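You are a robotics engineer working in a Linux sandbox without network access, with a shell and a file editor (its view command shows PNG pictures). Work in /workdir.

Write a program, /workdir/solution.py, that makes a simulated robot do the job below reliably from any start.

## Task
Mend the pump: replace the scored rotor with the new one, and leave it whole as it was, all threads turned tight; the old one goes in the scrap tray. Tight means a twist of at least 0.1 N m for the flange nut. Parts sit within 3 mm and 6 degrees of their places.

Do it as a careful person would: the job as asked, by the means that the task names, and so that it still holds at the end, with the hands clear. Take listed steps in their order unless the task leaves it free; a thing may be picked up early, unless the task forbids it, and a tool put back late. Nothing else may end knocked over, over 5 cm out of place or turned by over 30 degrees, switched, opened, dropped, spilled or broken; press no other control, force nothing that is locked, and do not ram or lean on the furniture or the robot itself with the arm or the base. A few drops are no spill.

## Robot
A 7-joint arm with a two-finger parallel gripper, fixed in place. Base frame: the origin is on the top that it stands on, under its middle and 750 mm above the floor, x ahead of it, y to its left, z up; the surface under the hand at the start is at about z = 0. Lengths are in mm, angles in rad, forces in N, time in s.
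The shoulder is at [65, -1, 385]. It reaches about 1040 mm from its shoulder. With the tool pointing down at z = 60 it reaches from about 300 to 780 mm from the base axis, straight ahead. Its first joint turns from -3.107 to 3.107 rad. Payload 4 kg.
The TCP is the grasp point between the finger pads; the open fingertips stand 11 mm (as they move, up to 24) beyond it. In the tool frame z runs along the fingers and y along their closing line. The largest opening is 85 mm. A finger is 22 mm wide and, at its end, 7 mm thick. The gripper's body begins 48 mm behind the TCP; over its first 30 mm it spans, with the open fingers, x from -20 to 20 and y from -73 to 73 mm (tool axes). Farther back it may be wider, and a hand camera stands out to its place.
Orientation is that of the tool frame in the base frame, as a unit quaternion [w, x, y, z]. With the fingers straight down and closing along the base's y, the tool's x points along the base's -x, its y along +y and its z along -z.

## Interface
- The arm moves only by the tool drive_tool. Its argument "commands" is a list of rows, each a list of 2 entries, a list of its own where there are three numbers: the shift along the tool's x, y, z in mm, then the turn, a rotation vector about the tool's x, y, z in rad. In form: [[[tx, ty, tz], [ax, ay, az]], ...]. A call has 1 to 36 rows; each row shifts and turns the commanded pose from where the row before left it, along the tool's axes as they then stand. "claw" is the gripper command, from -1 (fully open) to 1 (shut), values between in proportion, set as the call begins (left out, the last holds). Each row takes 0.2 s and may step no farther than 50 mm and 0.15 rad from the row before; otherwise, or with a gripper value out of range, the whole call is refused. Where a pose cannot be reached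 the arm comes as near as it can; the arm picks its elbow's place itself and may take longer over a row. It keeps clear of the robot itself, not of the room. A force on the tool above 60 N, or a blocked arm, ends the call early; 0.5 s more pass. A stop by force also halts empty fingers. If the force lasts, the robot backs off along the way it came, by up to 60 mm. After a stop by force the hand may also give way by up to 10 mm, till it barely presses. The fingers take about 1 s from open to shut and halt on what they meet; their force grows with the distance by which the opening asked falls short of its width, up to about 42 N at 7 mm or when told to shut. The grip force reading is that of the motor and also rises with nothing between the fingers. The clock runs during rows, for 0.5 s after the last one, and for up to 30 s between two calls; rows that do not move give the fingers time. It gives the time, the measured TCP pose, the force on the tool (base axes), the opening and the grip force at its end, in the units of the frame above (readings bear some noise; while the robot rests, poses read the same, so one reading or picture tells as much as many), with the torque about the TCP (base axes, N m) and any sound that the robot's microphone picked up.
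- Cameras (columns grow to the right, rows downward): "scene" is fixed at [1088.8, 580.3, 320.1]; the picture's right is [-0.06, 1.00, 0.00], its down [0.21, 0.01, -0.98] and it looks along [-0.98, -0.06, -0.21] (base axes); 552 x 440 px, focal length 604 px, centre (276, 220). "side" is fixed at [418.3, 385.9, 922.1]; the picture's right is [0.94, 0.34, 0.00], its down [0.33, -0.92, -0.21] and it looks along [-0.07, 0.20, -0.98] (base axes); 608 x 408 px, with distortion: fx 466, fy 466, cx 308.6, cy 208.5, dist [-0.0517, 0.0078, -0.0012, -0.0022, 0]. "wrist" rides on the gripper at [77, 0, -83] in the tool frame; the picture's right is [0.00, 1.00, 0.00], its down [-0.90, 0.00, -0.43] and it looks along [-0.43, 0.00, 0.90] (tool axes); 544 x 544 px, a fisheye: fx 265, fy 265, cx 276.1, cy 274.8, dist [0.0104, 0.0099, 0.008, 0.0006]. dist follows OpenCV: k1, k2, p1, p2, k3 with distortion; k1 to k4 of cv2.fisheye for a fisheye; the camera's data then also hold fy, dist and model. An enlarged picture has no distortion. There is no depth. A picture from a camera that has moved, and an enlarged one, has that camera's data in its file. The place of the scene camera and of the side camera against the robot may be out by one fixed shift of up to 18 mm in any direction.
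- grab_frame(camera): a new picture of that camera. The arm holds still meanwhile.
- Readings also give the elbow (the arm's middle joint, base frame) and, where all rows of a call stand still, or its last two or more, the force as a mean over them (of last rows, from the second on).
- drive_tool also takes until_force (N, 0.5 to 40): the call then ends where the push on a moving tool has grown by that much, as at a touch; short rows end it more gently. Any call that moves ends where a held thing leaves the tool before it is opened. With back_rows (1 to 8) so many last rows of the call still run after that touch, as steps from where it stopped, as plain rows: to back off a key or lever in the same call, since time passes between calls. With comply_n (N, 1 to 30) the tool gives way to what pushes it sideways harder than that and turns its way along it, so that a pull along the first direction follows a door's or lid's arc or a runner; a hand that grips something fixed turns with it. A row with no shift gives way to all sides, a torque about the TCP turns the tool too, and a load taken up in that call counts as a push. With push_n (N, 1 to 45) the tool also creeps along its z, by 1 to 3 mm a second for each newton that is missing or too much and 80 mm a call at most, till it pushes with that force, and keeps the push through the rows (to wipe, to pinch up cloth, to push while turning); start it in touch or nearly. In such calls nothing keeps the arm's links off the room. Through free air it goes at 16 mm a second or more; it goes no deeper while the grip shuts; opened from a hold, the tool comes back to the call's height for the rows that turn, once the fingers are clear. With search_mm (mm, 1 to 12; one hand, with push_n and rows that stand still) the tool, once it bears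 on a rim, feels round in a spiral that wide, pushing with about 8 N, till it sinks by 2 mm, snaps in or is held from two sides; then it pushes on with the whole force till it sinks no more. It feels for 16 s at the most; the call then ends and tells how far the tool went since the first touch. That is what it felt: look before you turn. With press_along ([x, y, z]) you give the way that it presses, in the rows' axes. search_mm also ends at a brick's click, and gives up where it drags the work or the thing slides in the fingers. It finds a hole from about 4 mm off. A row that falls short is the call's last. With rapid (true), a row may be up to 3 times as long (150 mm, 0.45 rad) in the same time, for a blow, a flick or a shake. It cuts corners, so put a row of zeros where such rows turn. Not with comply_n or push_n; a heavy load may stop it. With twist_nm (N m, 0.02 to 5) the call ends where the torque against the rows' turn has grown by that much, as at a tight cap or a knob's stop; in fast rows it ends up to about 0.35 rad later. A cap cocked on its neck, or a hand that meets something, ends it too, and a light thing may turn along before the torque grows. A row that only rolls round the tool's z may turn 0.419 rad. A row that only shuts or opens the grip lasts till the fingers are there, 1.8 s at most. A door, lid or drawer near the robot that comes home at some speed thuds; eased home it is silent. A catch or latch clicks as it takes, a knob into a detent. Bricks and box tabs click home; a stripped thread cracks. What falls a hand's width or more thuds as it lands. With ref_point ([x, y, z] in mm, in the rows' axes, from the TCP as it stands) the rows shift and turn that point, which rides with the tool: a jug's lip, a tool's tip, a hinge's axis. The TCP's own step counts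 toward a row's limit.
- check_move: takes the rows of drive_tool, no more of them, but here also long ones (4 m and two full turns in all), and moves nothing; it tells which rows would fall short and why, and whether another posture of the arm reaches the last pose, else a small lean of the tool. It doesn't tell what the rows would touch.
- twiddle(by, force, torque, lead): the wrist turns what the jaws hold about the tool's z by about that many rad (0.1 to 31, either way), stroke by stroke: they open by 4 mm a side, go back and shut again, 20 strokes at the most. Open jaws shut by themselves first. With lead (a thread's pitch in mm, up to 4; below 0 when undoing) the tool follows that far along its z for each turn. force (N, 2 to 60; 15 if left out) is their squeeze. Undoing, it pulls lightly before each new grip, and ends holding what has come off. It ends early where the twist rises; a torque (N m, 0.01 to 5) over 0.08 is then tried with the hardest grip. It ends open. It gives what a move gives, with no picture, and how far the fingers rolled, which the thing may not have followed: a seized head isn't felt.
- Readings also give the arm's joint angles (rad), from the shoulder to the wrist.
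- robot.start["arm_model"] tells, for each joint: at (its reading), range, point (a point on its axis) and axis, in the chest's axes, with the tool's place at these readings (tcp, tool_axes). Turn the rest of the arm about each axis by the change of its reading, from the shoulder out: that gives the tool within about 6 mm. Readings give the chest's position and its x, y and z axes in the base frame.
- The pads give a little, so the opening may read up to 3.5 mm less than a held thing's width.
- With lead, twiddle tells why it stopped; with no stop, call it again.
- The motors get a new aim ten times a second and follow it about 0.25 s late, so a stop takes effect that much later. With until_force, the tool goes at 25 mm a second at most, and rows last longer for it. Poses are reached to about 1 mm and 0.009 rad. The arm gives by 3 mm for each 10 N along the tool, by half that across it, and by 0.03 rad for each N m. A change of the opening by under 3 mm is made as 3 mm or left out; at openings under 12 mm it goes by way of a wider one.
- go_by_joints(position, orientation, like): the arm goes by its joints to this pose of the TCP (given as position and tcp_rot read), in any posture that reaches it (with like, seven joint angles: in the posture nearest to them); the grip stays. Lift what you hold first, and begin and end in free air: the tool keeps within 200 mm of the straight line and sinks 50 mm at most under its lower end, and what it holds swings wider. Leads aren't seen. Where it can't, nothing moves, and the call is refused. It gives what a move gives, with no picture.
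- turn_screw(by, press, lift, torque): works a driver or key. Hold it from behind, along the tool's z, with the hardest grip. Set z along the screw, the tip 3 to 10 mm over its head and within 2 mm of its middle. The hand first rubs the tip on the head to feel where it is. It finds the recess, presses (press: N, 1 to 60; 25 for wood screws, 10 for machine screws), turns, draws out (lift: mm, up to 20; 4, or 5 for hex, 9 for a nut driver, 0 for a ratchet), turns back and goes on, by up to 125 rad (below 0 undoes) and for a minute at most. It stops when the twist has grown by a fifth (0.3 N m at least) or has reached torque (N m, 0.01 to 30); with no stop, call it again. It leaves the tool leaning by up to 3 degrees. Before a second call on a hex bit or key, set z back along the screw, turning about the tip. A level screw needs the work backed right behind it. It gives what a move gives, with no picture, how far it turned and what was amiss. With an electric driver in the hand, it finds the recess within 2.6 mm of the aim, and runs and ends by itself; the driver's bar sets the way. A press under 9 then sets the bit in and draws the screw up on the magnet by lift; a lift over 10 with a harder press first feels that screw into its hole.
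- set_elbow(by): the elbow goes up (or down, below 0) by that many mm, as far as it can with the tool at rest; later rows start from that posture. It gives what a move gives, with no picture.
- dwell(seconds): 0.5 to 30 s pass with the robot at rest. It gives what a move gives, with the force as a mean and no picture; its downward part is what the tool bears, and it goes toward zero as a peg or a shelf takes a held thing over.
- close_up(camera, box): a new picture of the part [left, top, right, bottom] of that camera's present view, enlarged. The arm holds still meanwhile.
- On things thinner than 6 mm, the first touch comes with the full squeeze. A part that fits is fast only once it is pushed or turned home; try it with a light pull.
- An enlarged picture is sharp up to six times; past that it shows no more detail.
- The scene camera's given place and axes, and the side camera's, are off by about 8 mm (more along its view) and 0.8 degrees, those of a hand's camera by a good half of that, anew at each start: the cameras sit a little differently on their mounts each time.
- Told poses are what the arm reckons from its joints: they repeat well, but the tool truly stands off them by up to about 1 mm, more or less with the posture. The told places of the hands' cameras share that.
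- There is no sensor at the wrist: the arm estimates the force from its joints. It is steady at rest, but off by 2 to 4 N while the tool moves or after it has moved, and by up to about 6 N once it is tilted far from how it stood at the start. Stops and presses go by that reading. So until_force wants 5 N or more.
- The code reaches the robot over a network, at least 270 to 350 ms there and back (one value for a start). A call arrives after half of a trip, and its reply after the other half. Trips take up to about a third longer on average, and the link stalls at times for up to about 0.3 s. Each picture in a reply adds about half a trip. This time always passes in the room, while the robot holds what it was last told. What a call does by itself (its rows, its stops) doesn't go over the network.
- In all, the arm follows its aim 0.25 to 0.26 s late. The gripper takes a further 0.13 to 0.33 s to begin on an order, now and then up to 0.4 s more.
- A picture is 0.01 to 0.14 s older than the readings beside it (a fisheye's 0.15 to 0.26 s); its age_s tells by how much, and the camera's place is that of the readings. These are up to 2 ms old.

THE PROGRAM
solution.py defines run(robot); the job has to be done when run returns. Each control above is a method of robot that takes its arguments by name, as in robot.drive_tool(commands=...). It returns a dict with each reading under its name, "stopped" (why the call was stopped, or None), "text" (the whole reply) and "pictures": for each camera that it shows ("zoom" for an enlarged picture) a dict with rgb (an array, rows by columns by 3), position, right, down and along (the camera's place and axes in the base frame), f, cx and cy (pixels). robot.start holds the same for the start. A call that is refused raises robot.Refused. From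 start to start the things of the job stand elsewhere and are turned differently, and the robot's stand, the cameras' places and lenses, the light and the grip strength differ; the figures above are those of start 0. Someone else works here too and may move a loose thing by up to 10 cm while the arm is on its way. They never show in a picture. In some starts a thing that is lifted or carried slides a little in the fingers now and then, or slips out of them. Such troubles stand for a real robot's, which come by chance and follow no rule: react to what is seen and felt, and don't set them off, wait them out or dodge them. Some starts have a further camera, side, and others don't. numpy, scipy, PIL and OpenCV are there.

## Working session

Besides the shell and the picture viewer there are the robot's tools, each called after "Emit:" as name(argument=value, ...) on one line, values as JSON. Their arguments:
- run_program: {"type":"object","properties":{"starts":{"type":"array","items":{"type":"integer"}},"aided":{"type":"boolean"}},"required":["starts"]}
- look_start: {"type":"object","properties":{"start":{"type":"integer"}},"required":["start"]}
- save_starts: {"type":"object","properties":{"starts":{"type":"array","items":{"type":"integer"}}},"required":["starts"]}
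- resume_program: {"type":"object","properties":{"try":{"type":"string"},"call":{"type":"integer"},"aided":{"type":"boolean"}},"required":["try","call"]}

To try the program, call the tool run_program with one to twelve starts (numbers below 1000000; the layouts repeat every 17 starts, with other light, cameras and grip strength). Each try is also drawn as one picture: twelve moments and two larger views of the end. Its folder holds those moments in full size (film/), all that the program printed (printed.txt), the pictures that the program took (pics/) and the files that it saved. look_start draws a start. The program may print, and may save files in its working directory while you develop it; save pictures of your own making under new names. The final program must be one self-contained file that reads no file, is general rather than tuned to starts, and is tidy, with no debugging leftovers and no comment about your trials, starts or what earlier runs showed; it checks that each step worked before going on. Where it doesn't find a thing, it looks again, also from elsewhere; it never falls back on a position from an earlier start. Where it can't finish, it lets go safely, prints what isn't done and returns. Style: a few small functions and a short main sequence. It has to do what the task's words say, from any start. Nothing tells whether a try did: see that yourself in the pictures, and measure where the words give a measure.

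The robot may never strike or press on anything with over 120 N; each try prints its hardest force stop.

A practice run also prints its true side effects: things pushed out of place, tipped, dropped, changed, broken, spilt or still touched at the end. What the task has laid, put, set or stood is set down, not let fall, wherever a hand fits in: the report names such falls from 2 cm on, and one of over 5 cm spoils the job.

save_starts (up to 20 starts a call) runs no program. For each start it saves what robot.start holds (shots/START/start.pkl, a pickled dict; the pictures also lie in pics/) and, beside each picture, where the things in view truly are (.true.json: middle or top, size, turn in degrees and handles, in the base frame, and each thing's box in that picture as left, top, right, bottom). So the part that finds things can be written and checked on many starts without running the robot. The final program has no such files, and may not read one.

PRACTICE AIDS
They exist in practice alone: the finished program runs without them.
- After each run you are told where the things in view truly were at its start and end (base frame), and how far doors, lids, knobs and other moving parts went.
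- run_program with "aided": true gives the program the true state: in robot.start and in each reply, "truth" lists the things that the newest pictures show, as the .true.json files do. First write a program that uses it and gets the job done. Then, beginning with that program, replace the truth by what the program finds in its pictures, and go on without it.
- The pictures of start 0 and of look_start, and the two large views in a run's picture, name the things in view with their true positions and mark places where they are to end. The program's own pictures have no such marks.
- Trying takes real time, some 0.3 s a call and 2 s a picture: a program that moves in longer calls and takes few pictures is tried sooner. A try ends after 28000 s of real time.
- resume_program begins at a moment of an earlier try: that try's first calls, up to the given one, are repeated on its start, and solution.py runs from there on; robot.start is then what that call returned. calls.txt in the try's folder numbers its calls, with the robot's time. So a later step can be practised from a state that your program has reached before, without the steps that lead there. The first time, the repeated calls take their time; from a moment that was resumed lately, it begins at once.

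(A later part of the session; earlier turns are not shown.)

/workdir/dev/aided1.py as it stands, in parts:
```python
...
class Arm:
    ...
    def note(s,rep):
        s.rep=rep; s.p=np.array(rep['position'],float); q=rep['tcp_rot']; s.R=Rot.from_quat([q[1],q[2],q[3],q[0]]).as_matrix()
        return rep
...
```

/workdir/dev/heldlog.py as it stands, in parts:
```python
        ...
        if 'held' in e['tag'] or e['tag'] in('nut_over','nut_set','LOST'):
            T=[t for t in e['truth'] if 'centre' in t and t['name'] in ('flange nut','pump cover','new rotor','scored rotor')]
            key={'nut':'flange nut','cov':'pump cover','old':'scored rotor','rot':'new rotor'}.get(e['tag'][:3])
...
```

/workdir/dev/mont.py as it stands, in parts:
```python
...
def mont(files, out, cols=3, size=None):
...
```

```bash
cd /workdir; for s in 13 8; do echo == $s; grep -v '^   ' runs/011_start$s/printed.txt | sed -e 's/q3,7.*ez [0-9.]*//' -e 's/the commanded pose now.*//' -e 's/the force on the tool changed by as much as was asked/touch/' | awk '{ if ($0 ~ /w (1[234]|3[12]|0)\./) print }' | cut -c1-150; done
```

```text
== 13
twidd t 236.7 p [325.9 536.7  87.3] h -105.4 F [-1.2, -0.8, -0.9] w 12.7 22.4  ['fingers rolled: -12.566', 'strokes: 5', 'stopped: it has come off its
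drive t 238.2 p [325.5 536.8 107. ] h -105.4 F [1.7, -0.6, -1.5] w 12.7 22.4  []
drive t 246.9 p [358.7 436.2 104.6] h -29.3 F [0.0, -0.4, -1.0] w 12.7 23.1  []
drive t 248.2 p [360.3 430.8 104.4] h -45.0 F [-0.5, -0.6, 0.7] w 12.7 22.8  []
drive t 249.7 p [360.8 432.   35.6] h -45.0 F [0.4, -1.1, -0.2] w 12.7 23.3  []
drive t 253.2 p [360.3 431.2  25.9] h -45.0 F [0.9, -0.9, -0.5] w 12.7 23.2  ["stopped in row 11: touch; 
twidd t 461.2 p [395.6 608.   85.5] h -135.0 F [-0.5, -0.2, -0.8] w 13.2 23.1  ['fingers rolled: -9.425', 'strokes: 4', 'stopped: it has come off its 
drive t 462.6 p [396.  608.2 105.8] h -135.0 F [-0.8, -2.1, -0.1] w 12.7 23.2  []
drive t 470.9 p [537.8 523.3 105.6] h -44.6 F [-0.3, -1.1, -0.9] w 12.7 23.1  []
drive t 472.4 p [536.9 523.2  35.4] h -45.1 F [0.6, -1.3, -0.1] w 12.7 22.5  []
drive t 475.8 p [537.8 524.2  27.6] h -45.0 F [1.1, 0.7, 0.5] w 12.7 22.8  ["stopped in row 10: touch; 
drive t 484.9 p [361.2 572.7  71.5] h -45.0 F [0.2, -0.6, 0.9] w 32.1 23.0  []
drive t 488.0 p [361.1 572.9 119.5] h -45.1 F [0.4, -1.2, -1.8] w 32.1 22.8  []
drive t 490.1 p [444.9 488.4 120.5] h -45.0 F [-0.9, -1.4, 0.0] w 32.1 23.1  []
drive t 491.6 p [445.4 487.9  43.6] h -45.0 F [0.9, -0.7, -2.4] w 32.1 22.3  []
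drive t 495.0 p [445.  487.7  35.3] h -45.0 F [-0.8, -1.0, -1.8] w 32.1 22.8  ["stopped in row 9: touch; 
drive t 505.7 p [360.6 573.3 131.3] h 59.3 F [0.0, -0.5, 0.5] w 32.3 0.0  []
drive t 507.6 p [358.7 569.   70.7] h 59.8 F [0.1, -0.3, 0.9] w 32.3 0.1  []
drive t 509.0 p [358.9 569.1  72.9] h 59.5 F [-0.4, -1.0, -0.2] w 32.3 0.0  []
drive t 510.4 p [357.9 570.2  71.3] h 59.6 F [0.1, -1.1, 0.1] w 32.3 0.1  []
drive t 512.1 p [358.3 569.9  71.3] h 59.4 F [0.3, -1.6, 0.7] w 14.0 22.3  []
drive t 515.0 p [358.  569.1 116.7] h 59.6 F [-0.6, 0.2, -1.8] w 13.6 23.0  []
drive t 517.6 p [481.9 717.7 119.4] h 59.5 F [-0.4, 0.1, -1.7] w 13.6 22.9  []
drive t 519.4 p [481.3 718.6  72.9] h 59.5 F [-0.2, -0.5, -2.3] w 13.6 22.8  []
drive t 522.4 p [483.1 717.7  62.5] h 59.6 F [0.4, -0.4, 0.9] w 13.6 22.9  ["stopped in row 11: touch; 
drive t 545.7 p [245.2 479.5  61. ] h -60.9 F [-0.6, -0.6, 0.5] w 14.0 22.6  []
drive t 547.9 p [246.  479.1 144.9] h -60.9 F [0.2, 0.1, -2.5] w 14.0 22.9  []
drive t 550.5 p [361.2 572.  144.6] h -45.2 F [-0.4, -0.4, -1.3] w 14.0 23.0  []
drive t 552.4 p [360.3 573.5 100.1] h -45.2 F [-0.6, -1.1, -0.1] w 14.0 22.8  []
drive t 553.8 p [361.  572.6  99.5] h -44.7 F [-1.1, -1.4, -1.3] w 14.0 22.5  []
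drive t 555.3 p [360.6 572.7 100.4] h -45.2 F [-0.7, -1.9, -1.7] w 14.0 23.2  []
drive t 561.5 p [360.2 573.1  70.1] h -44.7 F [-0.8, -0.3, 0.3] w 14.0 23.1  ["stopped in row 23: touch; 
drive t 576.2 p [445.4 488.1  35.6] h -45.0 F [-1.1, -1.3, 1.2] w 32.1 22.7  []
drive t 578.7 p [445.2 488.3 122.5] h -45.0 F [0.0, -1.6, 0.5] w 0.0 5.3  ['stopped in row 7: the held thing left the tool; the commanded pose is now 
== 8
twidd t 235.9 p [183.2 467.3  90.1] h -76.1 F [0.8, -1.2, 0.0] w 12.9 34.9  ['fingers rolled: -12.566', 'strokes: 5', 'stopped: it has come off its th
drive t 237.4 p [182.6 467.5 109.9] h -76.1 F [-0.1, -0.5, -1.4] w 12.9 34.7  []
drive t 239.9 p [187.4 453.9 109.9] h -117.1 F [0.2, 0.7, -0.9] w 0.0 27.1  ['stopped in row 6: the held thing left the tool; the commanded pose is no
```

```bash
cd /workdir; cat > dev/show.py <<'E'
import pickle,sys,numpy as np,cv2
sys.path.insert(0,'dev'); from mont import mont
def load(d): return pickle.load(open(d+'/log.pkl','rb'))
def bgr(e,label=''):
    im=e['pic']['rgb'][:,:,::-1].copy(); cv2.putText(im,label+' '+e['tag'],(4,20),0,0.7,(0,255,255),2); return im
E
python3 -c "
import sys; sys.path.insert(0,'dev')
from show import *
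ims=[]
for s in [3,5,8,10,13,14,15]:
    L=load(f'runs/011_start{s}')
    for tag in ['survey','pump','nut_held']:
        ims.append(bgr([e for e in L if e['tag']==tag][-1],str(s)))
    if s in (5,8): ims.append(bgr(L[-1],str(s)))
    else: ims.append(bgr([e for e in L if e['tag']=='rotor'][0],str(s)))
mont(ims,'dev/a.png',6,300)
"
```

```text
(no output)
```

View /workdir/dev/a.png

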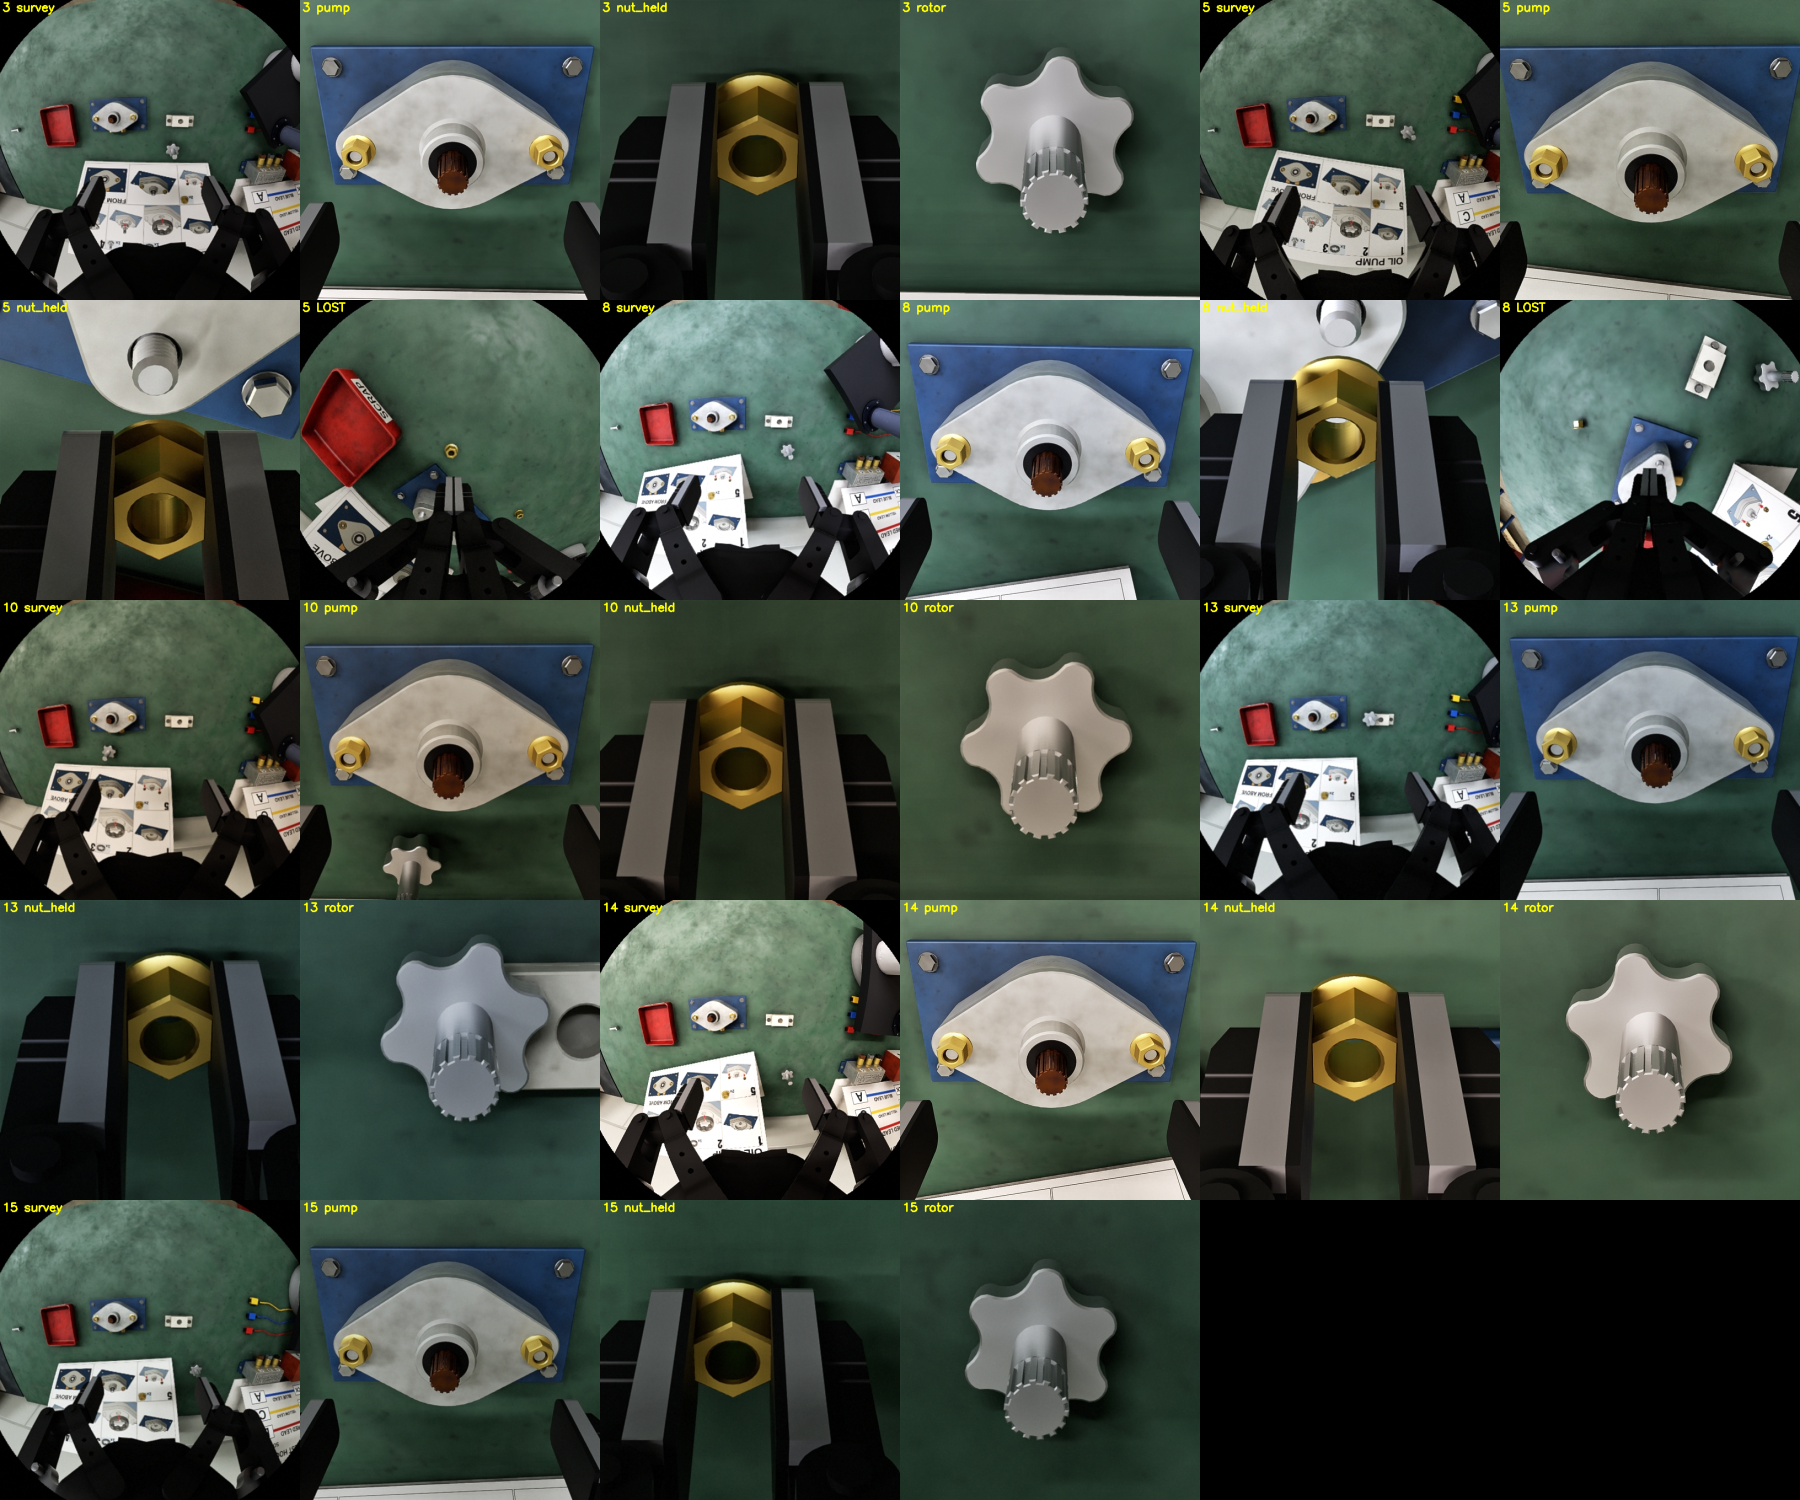

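```bash
cd /workdir; cat > dev/v0.py <<'E'
import numpy as np, cv2, pickle, sys
from scipy.spatial.transform import Rotation as Rot
from scipy.optimize import least_squares
sys.path.insert(0,'/workdir/dev')
from show import *
np.set_printoptions(suppress=True,linewidth=200,precision=3)
def rot(v): return Rot.from_rotvec(v).as_matrix()
def rz(a): return rot([0,0,a])
class View:
    def __init__(s,pic):
        s.pic=pic; s.rgb=pic['rgb']; s.told=np.array([pic['right'],pic['down'],pic['along']],float).T; s.mount(np.zeros(6))
        im=cv2.GaussianBlur(np.sqrt(s.rgb.astype(np.float32)+8),(0,0),0.9)
        s.gx=cv2.Sobel(im,cv2.CV_32F,1,0)/8; s.gy=cv2.Sobel(im,cv2.CV_32F,0,1)/8
    def mount(s,fix):
        s.R=s.told@rot(fix[3:]); s.eye=s.pic['position']+s.told@fix[:3]
    def project(s,P):
        Q=(P-s.eye)@s.R; p=s.pic
        return Q[...,:2]/Q[...,2:]*p['f']+[p['cx'],p['cy']]
    def find(s,uv,n,reach):
        t=np.arange(-np.ceil(reach),np.ceil(reach)+.1,0.5)
        S=(uv[:,None]+t[None,:,None]*n[:,None]).astype(np.float32)
        gx=cv2.remap(s.gx,S,None,cv2.INTER_LINEAR); gy=cv2.remap(s.gy,S,None,cv2.INTER_LINEAR)
        a=np.linalg.norm(gx*n[:,0,None,None]+gy*n[:,1,None,None],axis=2); b=np.linalg.norm(gx*n[:,1,None,None]-gy*n[:,0,None,None],axis=2)
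        pk=(a[:,1:-1]>a[:,:-2])&(a[:,1:-1]>=a[:,2:])&(a[:,1:-1]>2.5*b[:,1:-1])&(a[:,1:-1]>0.08)
        sc=pk*np.minimum(a[:,1:-1],0.5)*np.exp(-2*(t[1:-1]/reach)**2)
        i=sc.argmax(1)+1; k=np.arange(len(i))
        l,c,r=a[k,i-1],a[k,i],a[k,i+1]
        return t[i]+0.25*(l-r)/np.minimum(l-2*c+r,-1e-6), sc.max(1)>0
def circle(r,z,c=(0,0),n=60):
    a=np.linspace(0,2*np.pi,n,endpoint=False); return np.c_[c[0]+r*np.cos(a),c[1]+r*np.sin(a),np.full(n,z)]
def poly(V,z,k=10):
    V=np.array(V,float); W=np.roll(V,-1,0); t=(np.arange(k)+.5)/k
    P=(V[:,None]*(1-t[:,None])+W[:,None]*t[:,None]).reshape(-1,2); return np.c_[P,np.full(len(P),z)]
def hexa(af,z,c=(0,0),k=8):
    a=np.radians(30+60*np.arange(6)); return poly(np.c_[np.cos(a),np.sin(a)]*af/3**.5+c,z,k)
def lozenge(R,r,z,n=160):
    a0=np.arccos((R-r)/50); q=[]
    for a in np.linspace(0,a0,8,endpoint=False): q.append([50+r*np.cos(a),r*np.sin(a)])
    A=np.array([50+r*np.cos(a0),r*np.sin(a0)]); B=R*np.array([np.cos(a0),np.sin(a0)])
    for t in np.linspace(0,1,20,endpoint=False): q.append(A+(B-A)*t)
    for a in np.linspace(a0,np.pi/2,12,endpoint=False): q.append([R*np.cos(a),R*np.sin(a)])
    q=np.array(q); h=np.vstack([q,[[0,R]],(q*[-1,1])[:0:-1]]); P=np.vstack([h,-h]); return np.c_[P,np.full(len(P),z)]
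def tang(P): return np.roll(P,-1,0)-np.roll(P,1,0)
def true_pump(L):
    t=[t for e in L for t in e['truth'] if t['name']=='pump cover'][0]; y=np.radians(t['yaw']); return rz(y)@(np.round(rz(-y)@(np.array(t['centre'])*[1,1,0])/10)*10),y
def draw(v,curves,k=2):
    im=cv2.resize(v.rgb[:,:,::-1],None,fx=k,fy=k,interpolation=cv2.INTER_CUBIC)
    for P in curves:
        for u in v.project(P): cv2.circle(im,tuple(np.round(((u+0.5)*k-0.5)*16).astype(int)),14,(255,0,255),-1,cv2.LINE_AA,4)
    return im
def solve(views,x,world,reaches,free=None,prior=None,fixof=None):
    """world(x)-> list of curves ; fixof(x)-> mount"""
    x=np.array(x,float); free=np.arange(len(x)) if free is None else np.array(free)
    def setup(x):
        if fixof:
            for v in views: v.mount(fixof(x))
        cs=world(x); return np.vstack(cs),np.vstack([tang(c) for c in cs])
    for reach in reaches:
        P,T=setup(x); obs=[]
        for v in views:
            uv=v.project(P); t=v.project(P+0.01*T)-uv; n=t[:,::-1]*[1,-1]/np.linalg.norm(t,axis=1)[:,None]
            k=v.pic['f']/np.median((P-v.eye)@v.R[:,2]); off,ok=v.find(uv,n,max(reach*k,1.5)); obs.append((uv+off[:,None]*n,n,ok,k))
        def res(y):
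            z=x.copy(); z[free]=y; P,_=setup(z)
            r=[(((v.project(P)-q)*n).sum(1)/k)[ok] for v,(q,n,ok,k) in zip(views,obs)]
            if prior: r.append(prior(z))
            return np.concatenate(r)
        s=least_squares(res,x[free],loss='cauchy',f_scale=reach/3,max_nfev=8,x_scale='jac'); x[free]=s.x
    setup(x)
    return x,np.median(np.abs(s.fun)),np.mean([o[2].mean() for o in obs])
E
cat > dev/t1.py <<'E'
from v0 import *
d0=dict(R=39.2,r=12.2,z=45,b1=14.8,bz=61,seal=11.3,af=12,nz=56,nb=4.7,pl=78,pw=48,pz=5)
names=list(d0)
def model(d):
    c=[lozenge(d['R'],d['r'],d['z']),circle(d['b1'],d['bz']),circle(d['seal'],d['bz']),poly([[d['pl'],d['pw']],[-d['pl'],d['pw']],[-d['pl'],-d['pw']],[d['pl'],-d['pw']]],d['pz'],20)]
    for u in(-50,50): c+=[hexa(d['af'],d['nz'],(u,0)),circle(d['nb'],d['nz'],(u,0),30)]
    return c
for s in [1,3,5,8,10,13,14,15]:
    L=load(f'runs/011_start{s}'); C,y=true_pump(L)
    vs=[View(e['pic']) for e in L if e['tag']=='pump']
    def world(x): return [c@rz(x[8]).T+[x[6],x[7],0] for c in model(dict(zip(names,x[9:])))]
    x=np.r_[np.zeros(6),C[:2],y,list(d0.values())]
    x,e,f=solve(vs,x,world,[6,5,4,3,2,1.5,1,.7],free=range(9),fixof=lambda x:x[:6])
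    x,e,f=solve(vs,x,world,[1.5,1,.7,.5,.4],free=[i for i in range(len(x)) if i!=11],fixof=lambda x:x[:6])
    print(s,x[:3],np.degrees(x[3:6]),x[6:8]-C[:2],np.degrees(x[8]-y).round(2),round(e,3),round(f,2)); print('   ',dict(zip(names,x[9:].round(2).tolist())))
    if s==14: mont([draw(vs[i],world(x)) for i in(4,2)],'dev/a.png',2,900)
E
cd /workdir; PYTHONPATH=dev python3 dev/t1.py
```

```text
Traceback (most recent call last):
  File "/workdir/dev/t1.py", line 1, in <module>
    from v0 import *
  File "/workdir/dev/v0.py", line 1, in <module>
    import numpy as np, cv2, pickle, sys
ModuleNotFoundError: No module named 'cv2'
```

View /workdir/dev/a.png

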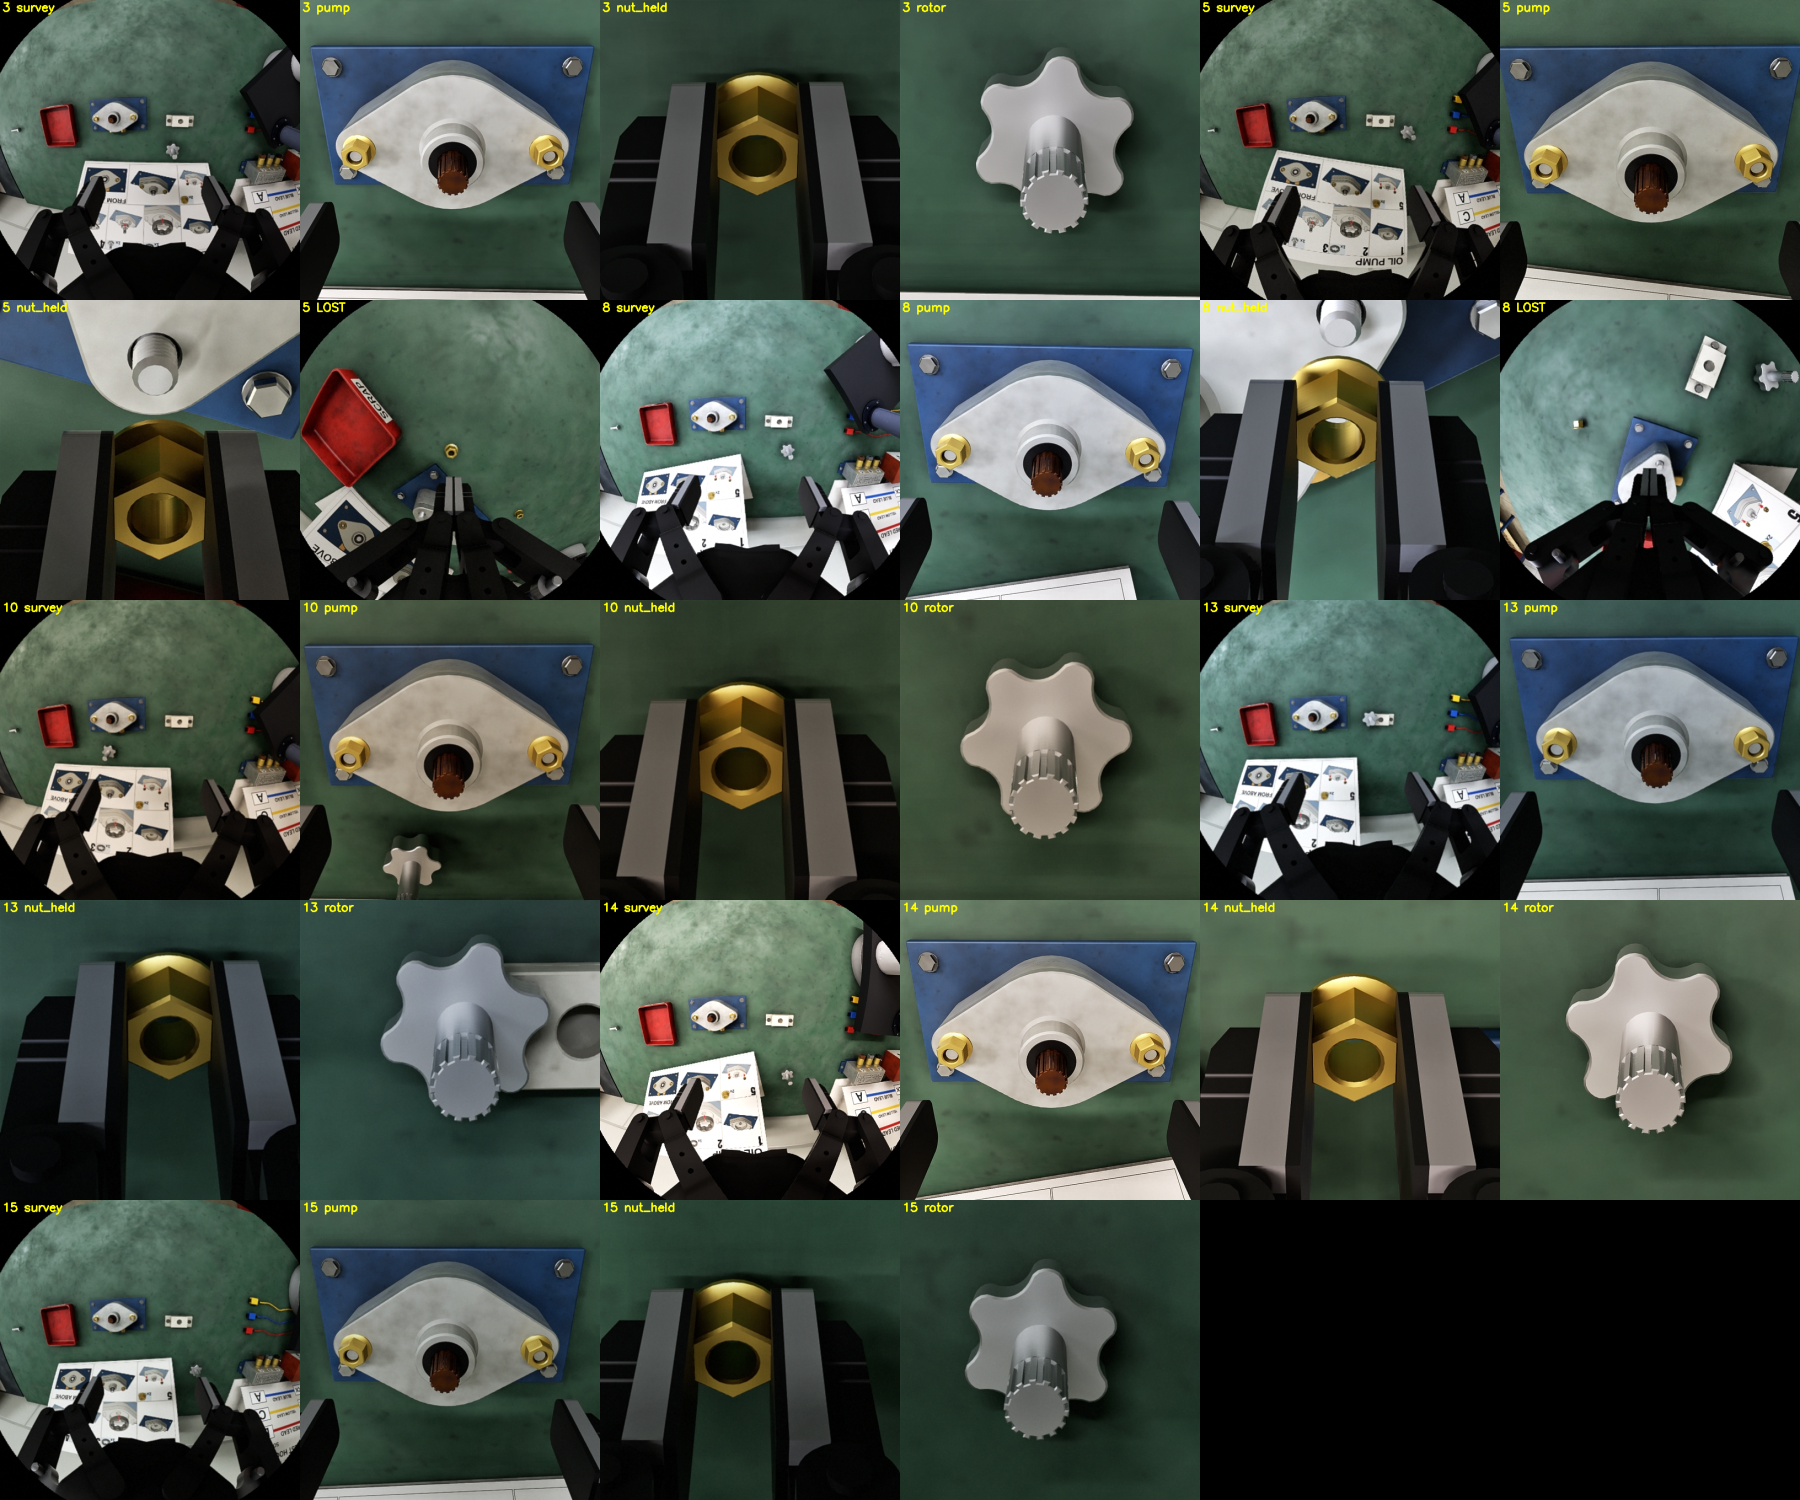

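```bash
cd /workdir; ls; ls dev runs; cat dev/aided1.py
```

```text
dev
pics
runs
shots
solution.py
start0
dev:
a.png
aided1.py
heldlog.py
lib0.py
m_scene0.png
m_scene1.png
m_side0.png
m_side1.png
m_wrist0.png
m_wrist1.png
mont.py
show.py
t1.py
v0.py

runs:
002_start0
003_start0
004_start0
005_start0
006_start0
007_start0
008_start0
009_start0
010_start0
011_start1
011_start10
011_start13
011_start14
011_start15
011_start3
011_start5
011_start8
import numpy as np, cv2
from scipy.spatial.transform import Rotation as Rot
np.set_printoptions(suppress=True,linewidth=200)
STILL=[[0,0,0],[0,0,0]]
UP=np.array([0,0,1.])
def wrap(a): return (a+np.pi)%(2*np.pi)-np.pi
def rz(a): return Rot.from_rotvec([0,0,a]).as_matrix()
def down(h,lean=0.0): return rz(h)@Rot.from_rotvec([0,-lean,0]).as_matrix()@np.diag([1.,-1,-1])
def az(p): return np.arctan2(p[1],p[0]-60)
def reach(p): return np.hypot(p[1],p[0]-60)
class Arm:
    def __init__(s,robot):
        s.r=robot; s.note(robot.start)
    def note(s,rep):
        s.rep=rep; s.p=np.array(rep['position'],float); q=rep['tcp_rot']; s.R=Rot.from_quat([q[1],q[2],q[3],q[0]]).as_matrix()
        return rep
    def heading(s,R=None):
        R=s.R if R is None else R
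        return np.arctan2(R[0,1],-R[1,1])
    def call(s,name,**kw):
        rep=s.note(getattr(s.r,name)(**kw))
        extra=[l for l in rep['text'].split('\n') if l.split(':')[0] not in ('clock','position','tcp_rot','force','moment','width','grip_force','joint angles','elbow','chest position','chest axes',"joints allow a turn about the tool's z of",'mean force')]
        print(name[:5],'t',rep['clock'],'p',s.p,'h %.1f'%np.degrees(s.heading()),'F',rep['force'],'w',rep['width'],rep['grip_force'],'q3,7',rep['joint angles'][2::4],'ez',rep['elbow'][2],extra)
        return rep
    def go(s,p,R=None,step=40,still=0,**kw):
        p=np.array(p,float); R=s.R if R is None else R
        q7=s.rep['joint angles'][6]
        turn=wrap(s.heading(R)-s.heading())
        if abs(turn)>0.3:
            now=q7+wrap(s.heading()-az(s.p)-q7)
            turn=wrap(s.heading(R)-az(p))-now+wrap(az(p)-az(s.p))
        rest=Rot.from_matrix((rz(turn)@s.R).T@R).as_rotvec()
        n=int(max(1,np.ceil(np.linalg.norm(p-s.p)/step),np.ceil((abs(turn)+np.linalg.norm(rest))/0.14)))
        Rs=[rz(turn*i/n)@s.R@Rot.from_rotvec(rest*i/n).as_matrix() for i in range(n+1)]
        rows=[[(A.T@(p-s.p)/n).tolist(),Rot.from_matrix(A.T@B).as_rotvec().tolist()] for A,B in zip(Rs,Rs[1:])]+[STILL]*still
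        for i in range(0,len(rows),36):
            rep=s.call('drive_tool',commands=rows[i:i+36],**kw)
            if rep['stopped']: break
        return rep
    def exact(s,p,R):
        s.go(p,R,step=20,still=2)
        for i in range(2):
            if np.linalg.norm(s.p-p)<0.5: break
            s.go(p,R,still=2)
    def claw(s,w,n=1):
        return s.call('drive_tool',commands=[STILL]*n,claw=float(np.clip(1-2*w/85,-1,1)))
    def zoom(s,P,rad,tag=''):
        Pc=s.R.T@(np.array(P)-s.p)-np.array([77,0,-83.])
        x,y,z=Pc[1],Pc@[-0.9026,0,-0.4304],Pc@[-0.4304,0,0.9026]
        r=np.hypot(x,y);th=np.arctan2(r,z);k=265*th*(1+0.0104*th*th)/r
        u,v=276.1+k*x,274.8+k*y
        half=max(45,265*np.arctan(rad/np.linalg.norm(Pc)))
        rep=s.r.close_up(camera='wrist',box=[int(max(0,u-half)),int(max(0,v-half)),int(min(544,u+half)),int(min(544,v+half))])
        s.keep(rep,tag); return rep
    def frame(s,tag):
        rep=s.r.grab_frame(camera='wrist'); s.keep(rep,tag); return rep
    def keep(s,rep,tag):
        print('  ',tag,*['%s %s %d %d;'%(t['name'][:5],[int(x) for x in t['centre']],t['yaw'],t['tilt']) for t in rep['truth'] if t['name'] in('flange nut','pump cover','scrap tray') or 'rotor' in t['name']])
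        s.truth=rep['truth']
        LOG.append(dict(tag=tag,pic=list(rep['pictures'].values())[0],p=s.p,R=s.R,w=s.rep['width'],truth=rep['truth']))
    def find(s,name,near=None):
        L=[t for t in s.truth if t['name']==name]
        if near is not None: L.sort(key=lambda t:np.linalg.norm(np.array(t['centre'])[:2]-near[:2]))
        t=L[0]; c=np.array(t.get('centre',t.get('top'))); 
        if t.get('tilt',0)>10: raise Exception('tipped '+name)
        return c*[1,1,0],np.radians(t['yaw'])
LOG=[]
def held(a,w):
    if abs(a.rep['width']-w)>2.5:
        a.frame('LOST'); a.r.grab_frame(camera='scene'); raise Exception('lost')
def job(robot):
    a=Arm(robot); a.truth=robot.start['truth']
    C,yaw=a.find('pump cover'); C=rz(yaw)@(np.round(rz(-yaw)@C/10)*10)
    N,_=a.find('new rotor'); T,_=a.find('pump scrap')
    U,V=rz(yaw)[:,0],rz(yaw)[:,1]; H=yaw-np.pi/2; R0=down(H)
    a.go([*a.p[:2],380]); a.frame('high')
    S=C-100*U
    a.go(S+330*UP,R0,still=1); a.frame('survey')
    a.go(C+200*UP,R0,still=2); a.frame('over'); a.zoom(C+30*UP,100,'pump')
    a.go(C+200*UP,down(H+np.pi*0.9),still=2); a.zoom(C+30*UP,100,'pump')
    a.go(C+115*UP,down(H+np.pi*0.9),still=2); a.zoom(C+45*UP,75,'pump')
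    a.go(C+115*UP,down(H+np.pi*0.45),still=2); a.zoom(C+45*UP,75,'pump')
    a.go(C+115*UP,R0,still=2); a.zoom(C+45*UP,75,'pump')
    spots=[]
    def spot(cands,clear):
        for u,v in cands:
            P=C+u*U+v*V
            if reach(P)<715 and np.linalg.norm(P-N)>clear+40 and all(np.linalg.norm(P-Q)>clear+c for Q,c in spots):
                spots.append((P,clear)); return P
    grid=[(u,v) for u in range(-250,200,10) for v in range(-300,-94,10)]
    pc=spot(sorted([g for g in grid if g[1]<=-120],key=lambda g:np.hypot(*g)),68)
    pn=[spot(sorted(grid,key=lambda g:np.hypot(g[0]-u,g[1])),28) for u in(-50,50)]
    for k,u in enumerate((-50,50)):
        n=C+u*U
        a.go(n+110*UP,R0,claw=1-2*24/85,still=1); a.zoom(n+52*UP,15,'nut_on')
        a.exact(n+73*UP,R0)
        for i in range(6):
            if a.call('twiddle',by=-31,lead=-1.25,force=30)['stopped']: break
        a.go(a.p+20*UP,step=10,still=1); a.zoom(a.p-22*a.R[:,2]*-1,15,'nut_held'); held(a,13)
        a.go(pn[k]+105*UP,R0); held(a,13)
        a.go(pn[k]+36*UP,R0,still=1); a.zoom(a.p+22*a.R[:,2],15,'nut_held'); held(a,13)
        a.go(pn[k]+20*UP,step=1.5,until_force=5)
        a.claw(26); a.go(pn[k]+110*UP)
    a.go(C+115*UP,R0,claw=1-2*48/85,still=2); a.zoom(C+45*UP,75,'pump_nonuts')
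    a.exact(C+71.5*UP,R0); a.claw(0)
    a.go(C+120*UP,R0,step=5,still=1); a.zoom(C+95*UP,75,'cover_held'); held(a,32)
    a.go(pc+120*UP,R0); a.go(pc+44*UP,R0,still=1); a.zoom(pc+20*UP,75,'cover_held'); held(a,32)
    a.go(pc+25*UP,step=1.5,until_force=6); a.claw(48); a.go(pc+120*UP)
    a.go(C+130*UP+50*V,R0,still=2); a.zoom(C+36*UP,70,'open_old'); a.zoom(C+36*UP,36,'ring_old')
    a.go(C+130*UP,down(az(T),0.5),claw=1-2*32/85)
    out=rz(az(T))[:,0]
    a.exact(C+72*UP-4*out,down(az(T),0.5)); a.claw(0)
    a.go(a.p+45*UP,step=5,still=1); a.zoom(a.p,40,'old_held'); held(a,14)
    T=T-12*out
    a.go(T+120*UP,still=1); a.frame('tray'); held(a,14)
    a.go(T+72*UP); held(a,14); a.go(T+50*UP,step=1.5,until_force=5); a.claw(34); a.go(T+130*UP); a.frame('tray_done')
    a.go(C+130*UP+50*V,R0,still=2); a.zoom(C+36*UP,70,'open_empty'); a.zoom(C+36*UP,36,'ring_empty')
    a.go(N+220*UP,R0,still=2); a.frame('rotor_far')
    N,y=a.find('new rotor')
    a.go(N+130*UP+20*V,R0,still=2); a.frame('rotor_near'); N,y=a.find('new rotor'); a.zoom(N+35*UP,35,'rotor')
    z0=[t for t in a.truth if t['name']=='new rotor'][0]['foot_top_z'][0]
    Rg=down(H+wrap(6*(y-yaw))/6)
    a.go(N+110*UP,Rg,still=2); a.zoom(N+40*UP,35,'rotor'); 
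    a.exact(N+(z0+57)*UP,Rg); a.claw(0)
    a.go(N+145*UP,Rg,step=15,still=1); a.zoom(a.p+15*a.R[:,2],40,'rotor_held'); held(a,14)
    a.go(C+145*UP,R0); a.exact(C+100*UP,R0); a.zoom(a.p+15*a.R[:,2],45,'rotor_held'); held(a,14)
    a.go(C+66*UP,R0,step=1.5,until_force=6); z=a.p[2]; a.claw(48); a.go(C+130*UP)
    a.go(C+130*UP+50*V,R0,still=2); a.zoom(C+36*UP,70,'open_new'); a.zoom(C+36*UP,36,'ring_new')
    if z>74: raise Exception('rotor high')
    a.go(pc+100*UP,R0,still=2); a.frame('cover_near'); pc,y=a.find('pump cover'); a.zoom(pc+9*UP,75,'cover')
    a.exact(pc+35.5*UP,down(y-np.pi/2)); a.claw(0)
    a.go(pc+122*UP,step=15,still=1); a.zoom(a.p-25*UP,75,'cover_held'); held(a,32)
    a.go(C+122*UP,R0); a.exact(C+119*UP,R0); a.zoom(a.p-25*UP,75,'cover_held'); held(a,32)
    a.go(C+93*UP,R0,step=2,until_force=6); a.zoom(a.p-25*UP,75,'cover_held')
    a.go(C+66*UP,R0,step=2,until_force=6); z=a.p[2]; a.claw(48); a.go(C+115*UP,still=2); a.zoom(C+45*UP,75,'pump_nonuts')
    if z>75: raise Exception('cover high')
    for k,u in enumerate((-50,50)):
        n=C+u*U
        a.go(pn[k]+110*UP,R0,claw=1-2*26/85); a.go(pn[k]+70*UP,R0,still=2); a.frame('nut_near'); P,y=a.find('flange nut',pn[k]); a.zoom(P+6*UP,15,'nut')
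        a.exact(P+28.3*UP,down(H+wrap(6*(y-yaw))/6)); a.claw(0)
        a.go(P+100*UP,still=1); a.zoom(a.p+22*a.R[:,2],15,'nut_held'); held(a,13)
        a.go(n+100*UP,R0,still=2); a.zoom(n+62*UP,25,'nut_over'); held(a,13)
        a.exact(n+86*UP,R0)
        a.go(n+74*UP,R0,step=0.7,until_force=5); a.zoom(n+58*UP,15,'nut_set')
        for i in range(6):
            if a.call('twiddle',by=31,lead=1.25,force=30,torque=0.22)['stopped']: break
        a.call('twiddle',by=1,lead=1.25,force=30,torque=0.22)
        a.go(a.p+40*UP); a.go(n+110*UP,R0,still=2); a.zoom(n+52*UP,15,'nut_on')
    a.go(C+200*UP,R0); a.frame('end')
def run(robot):
    import pickle,traceback
    try: job(robot)
    except Exception as e: traceback.print_exc(); print('FAILED',e)
    pickle.dump(LOG,open('log.pkl','wb'))
```

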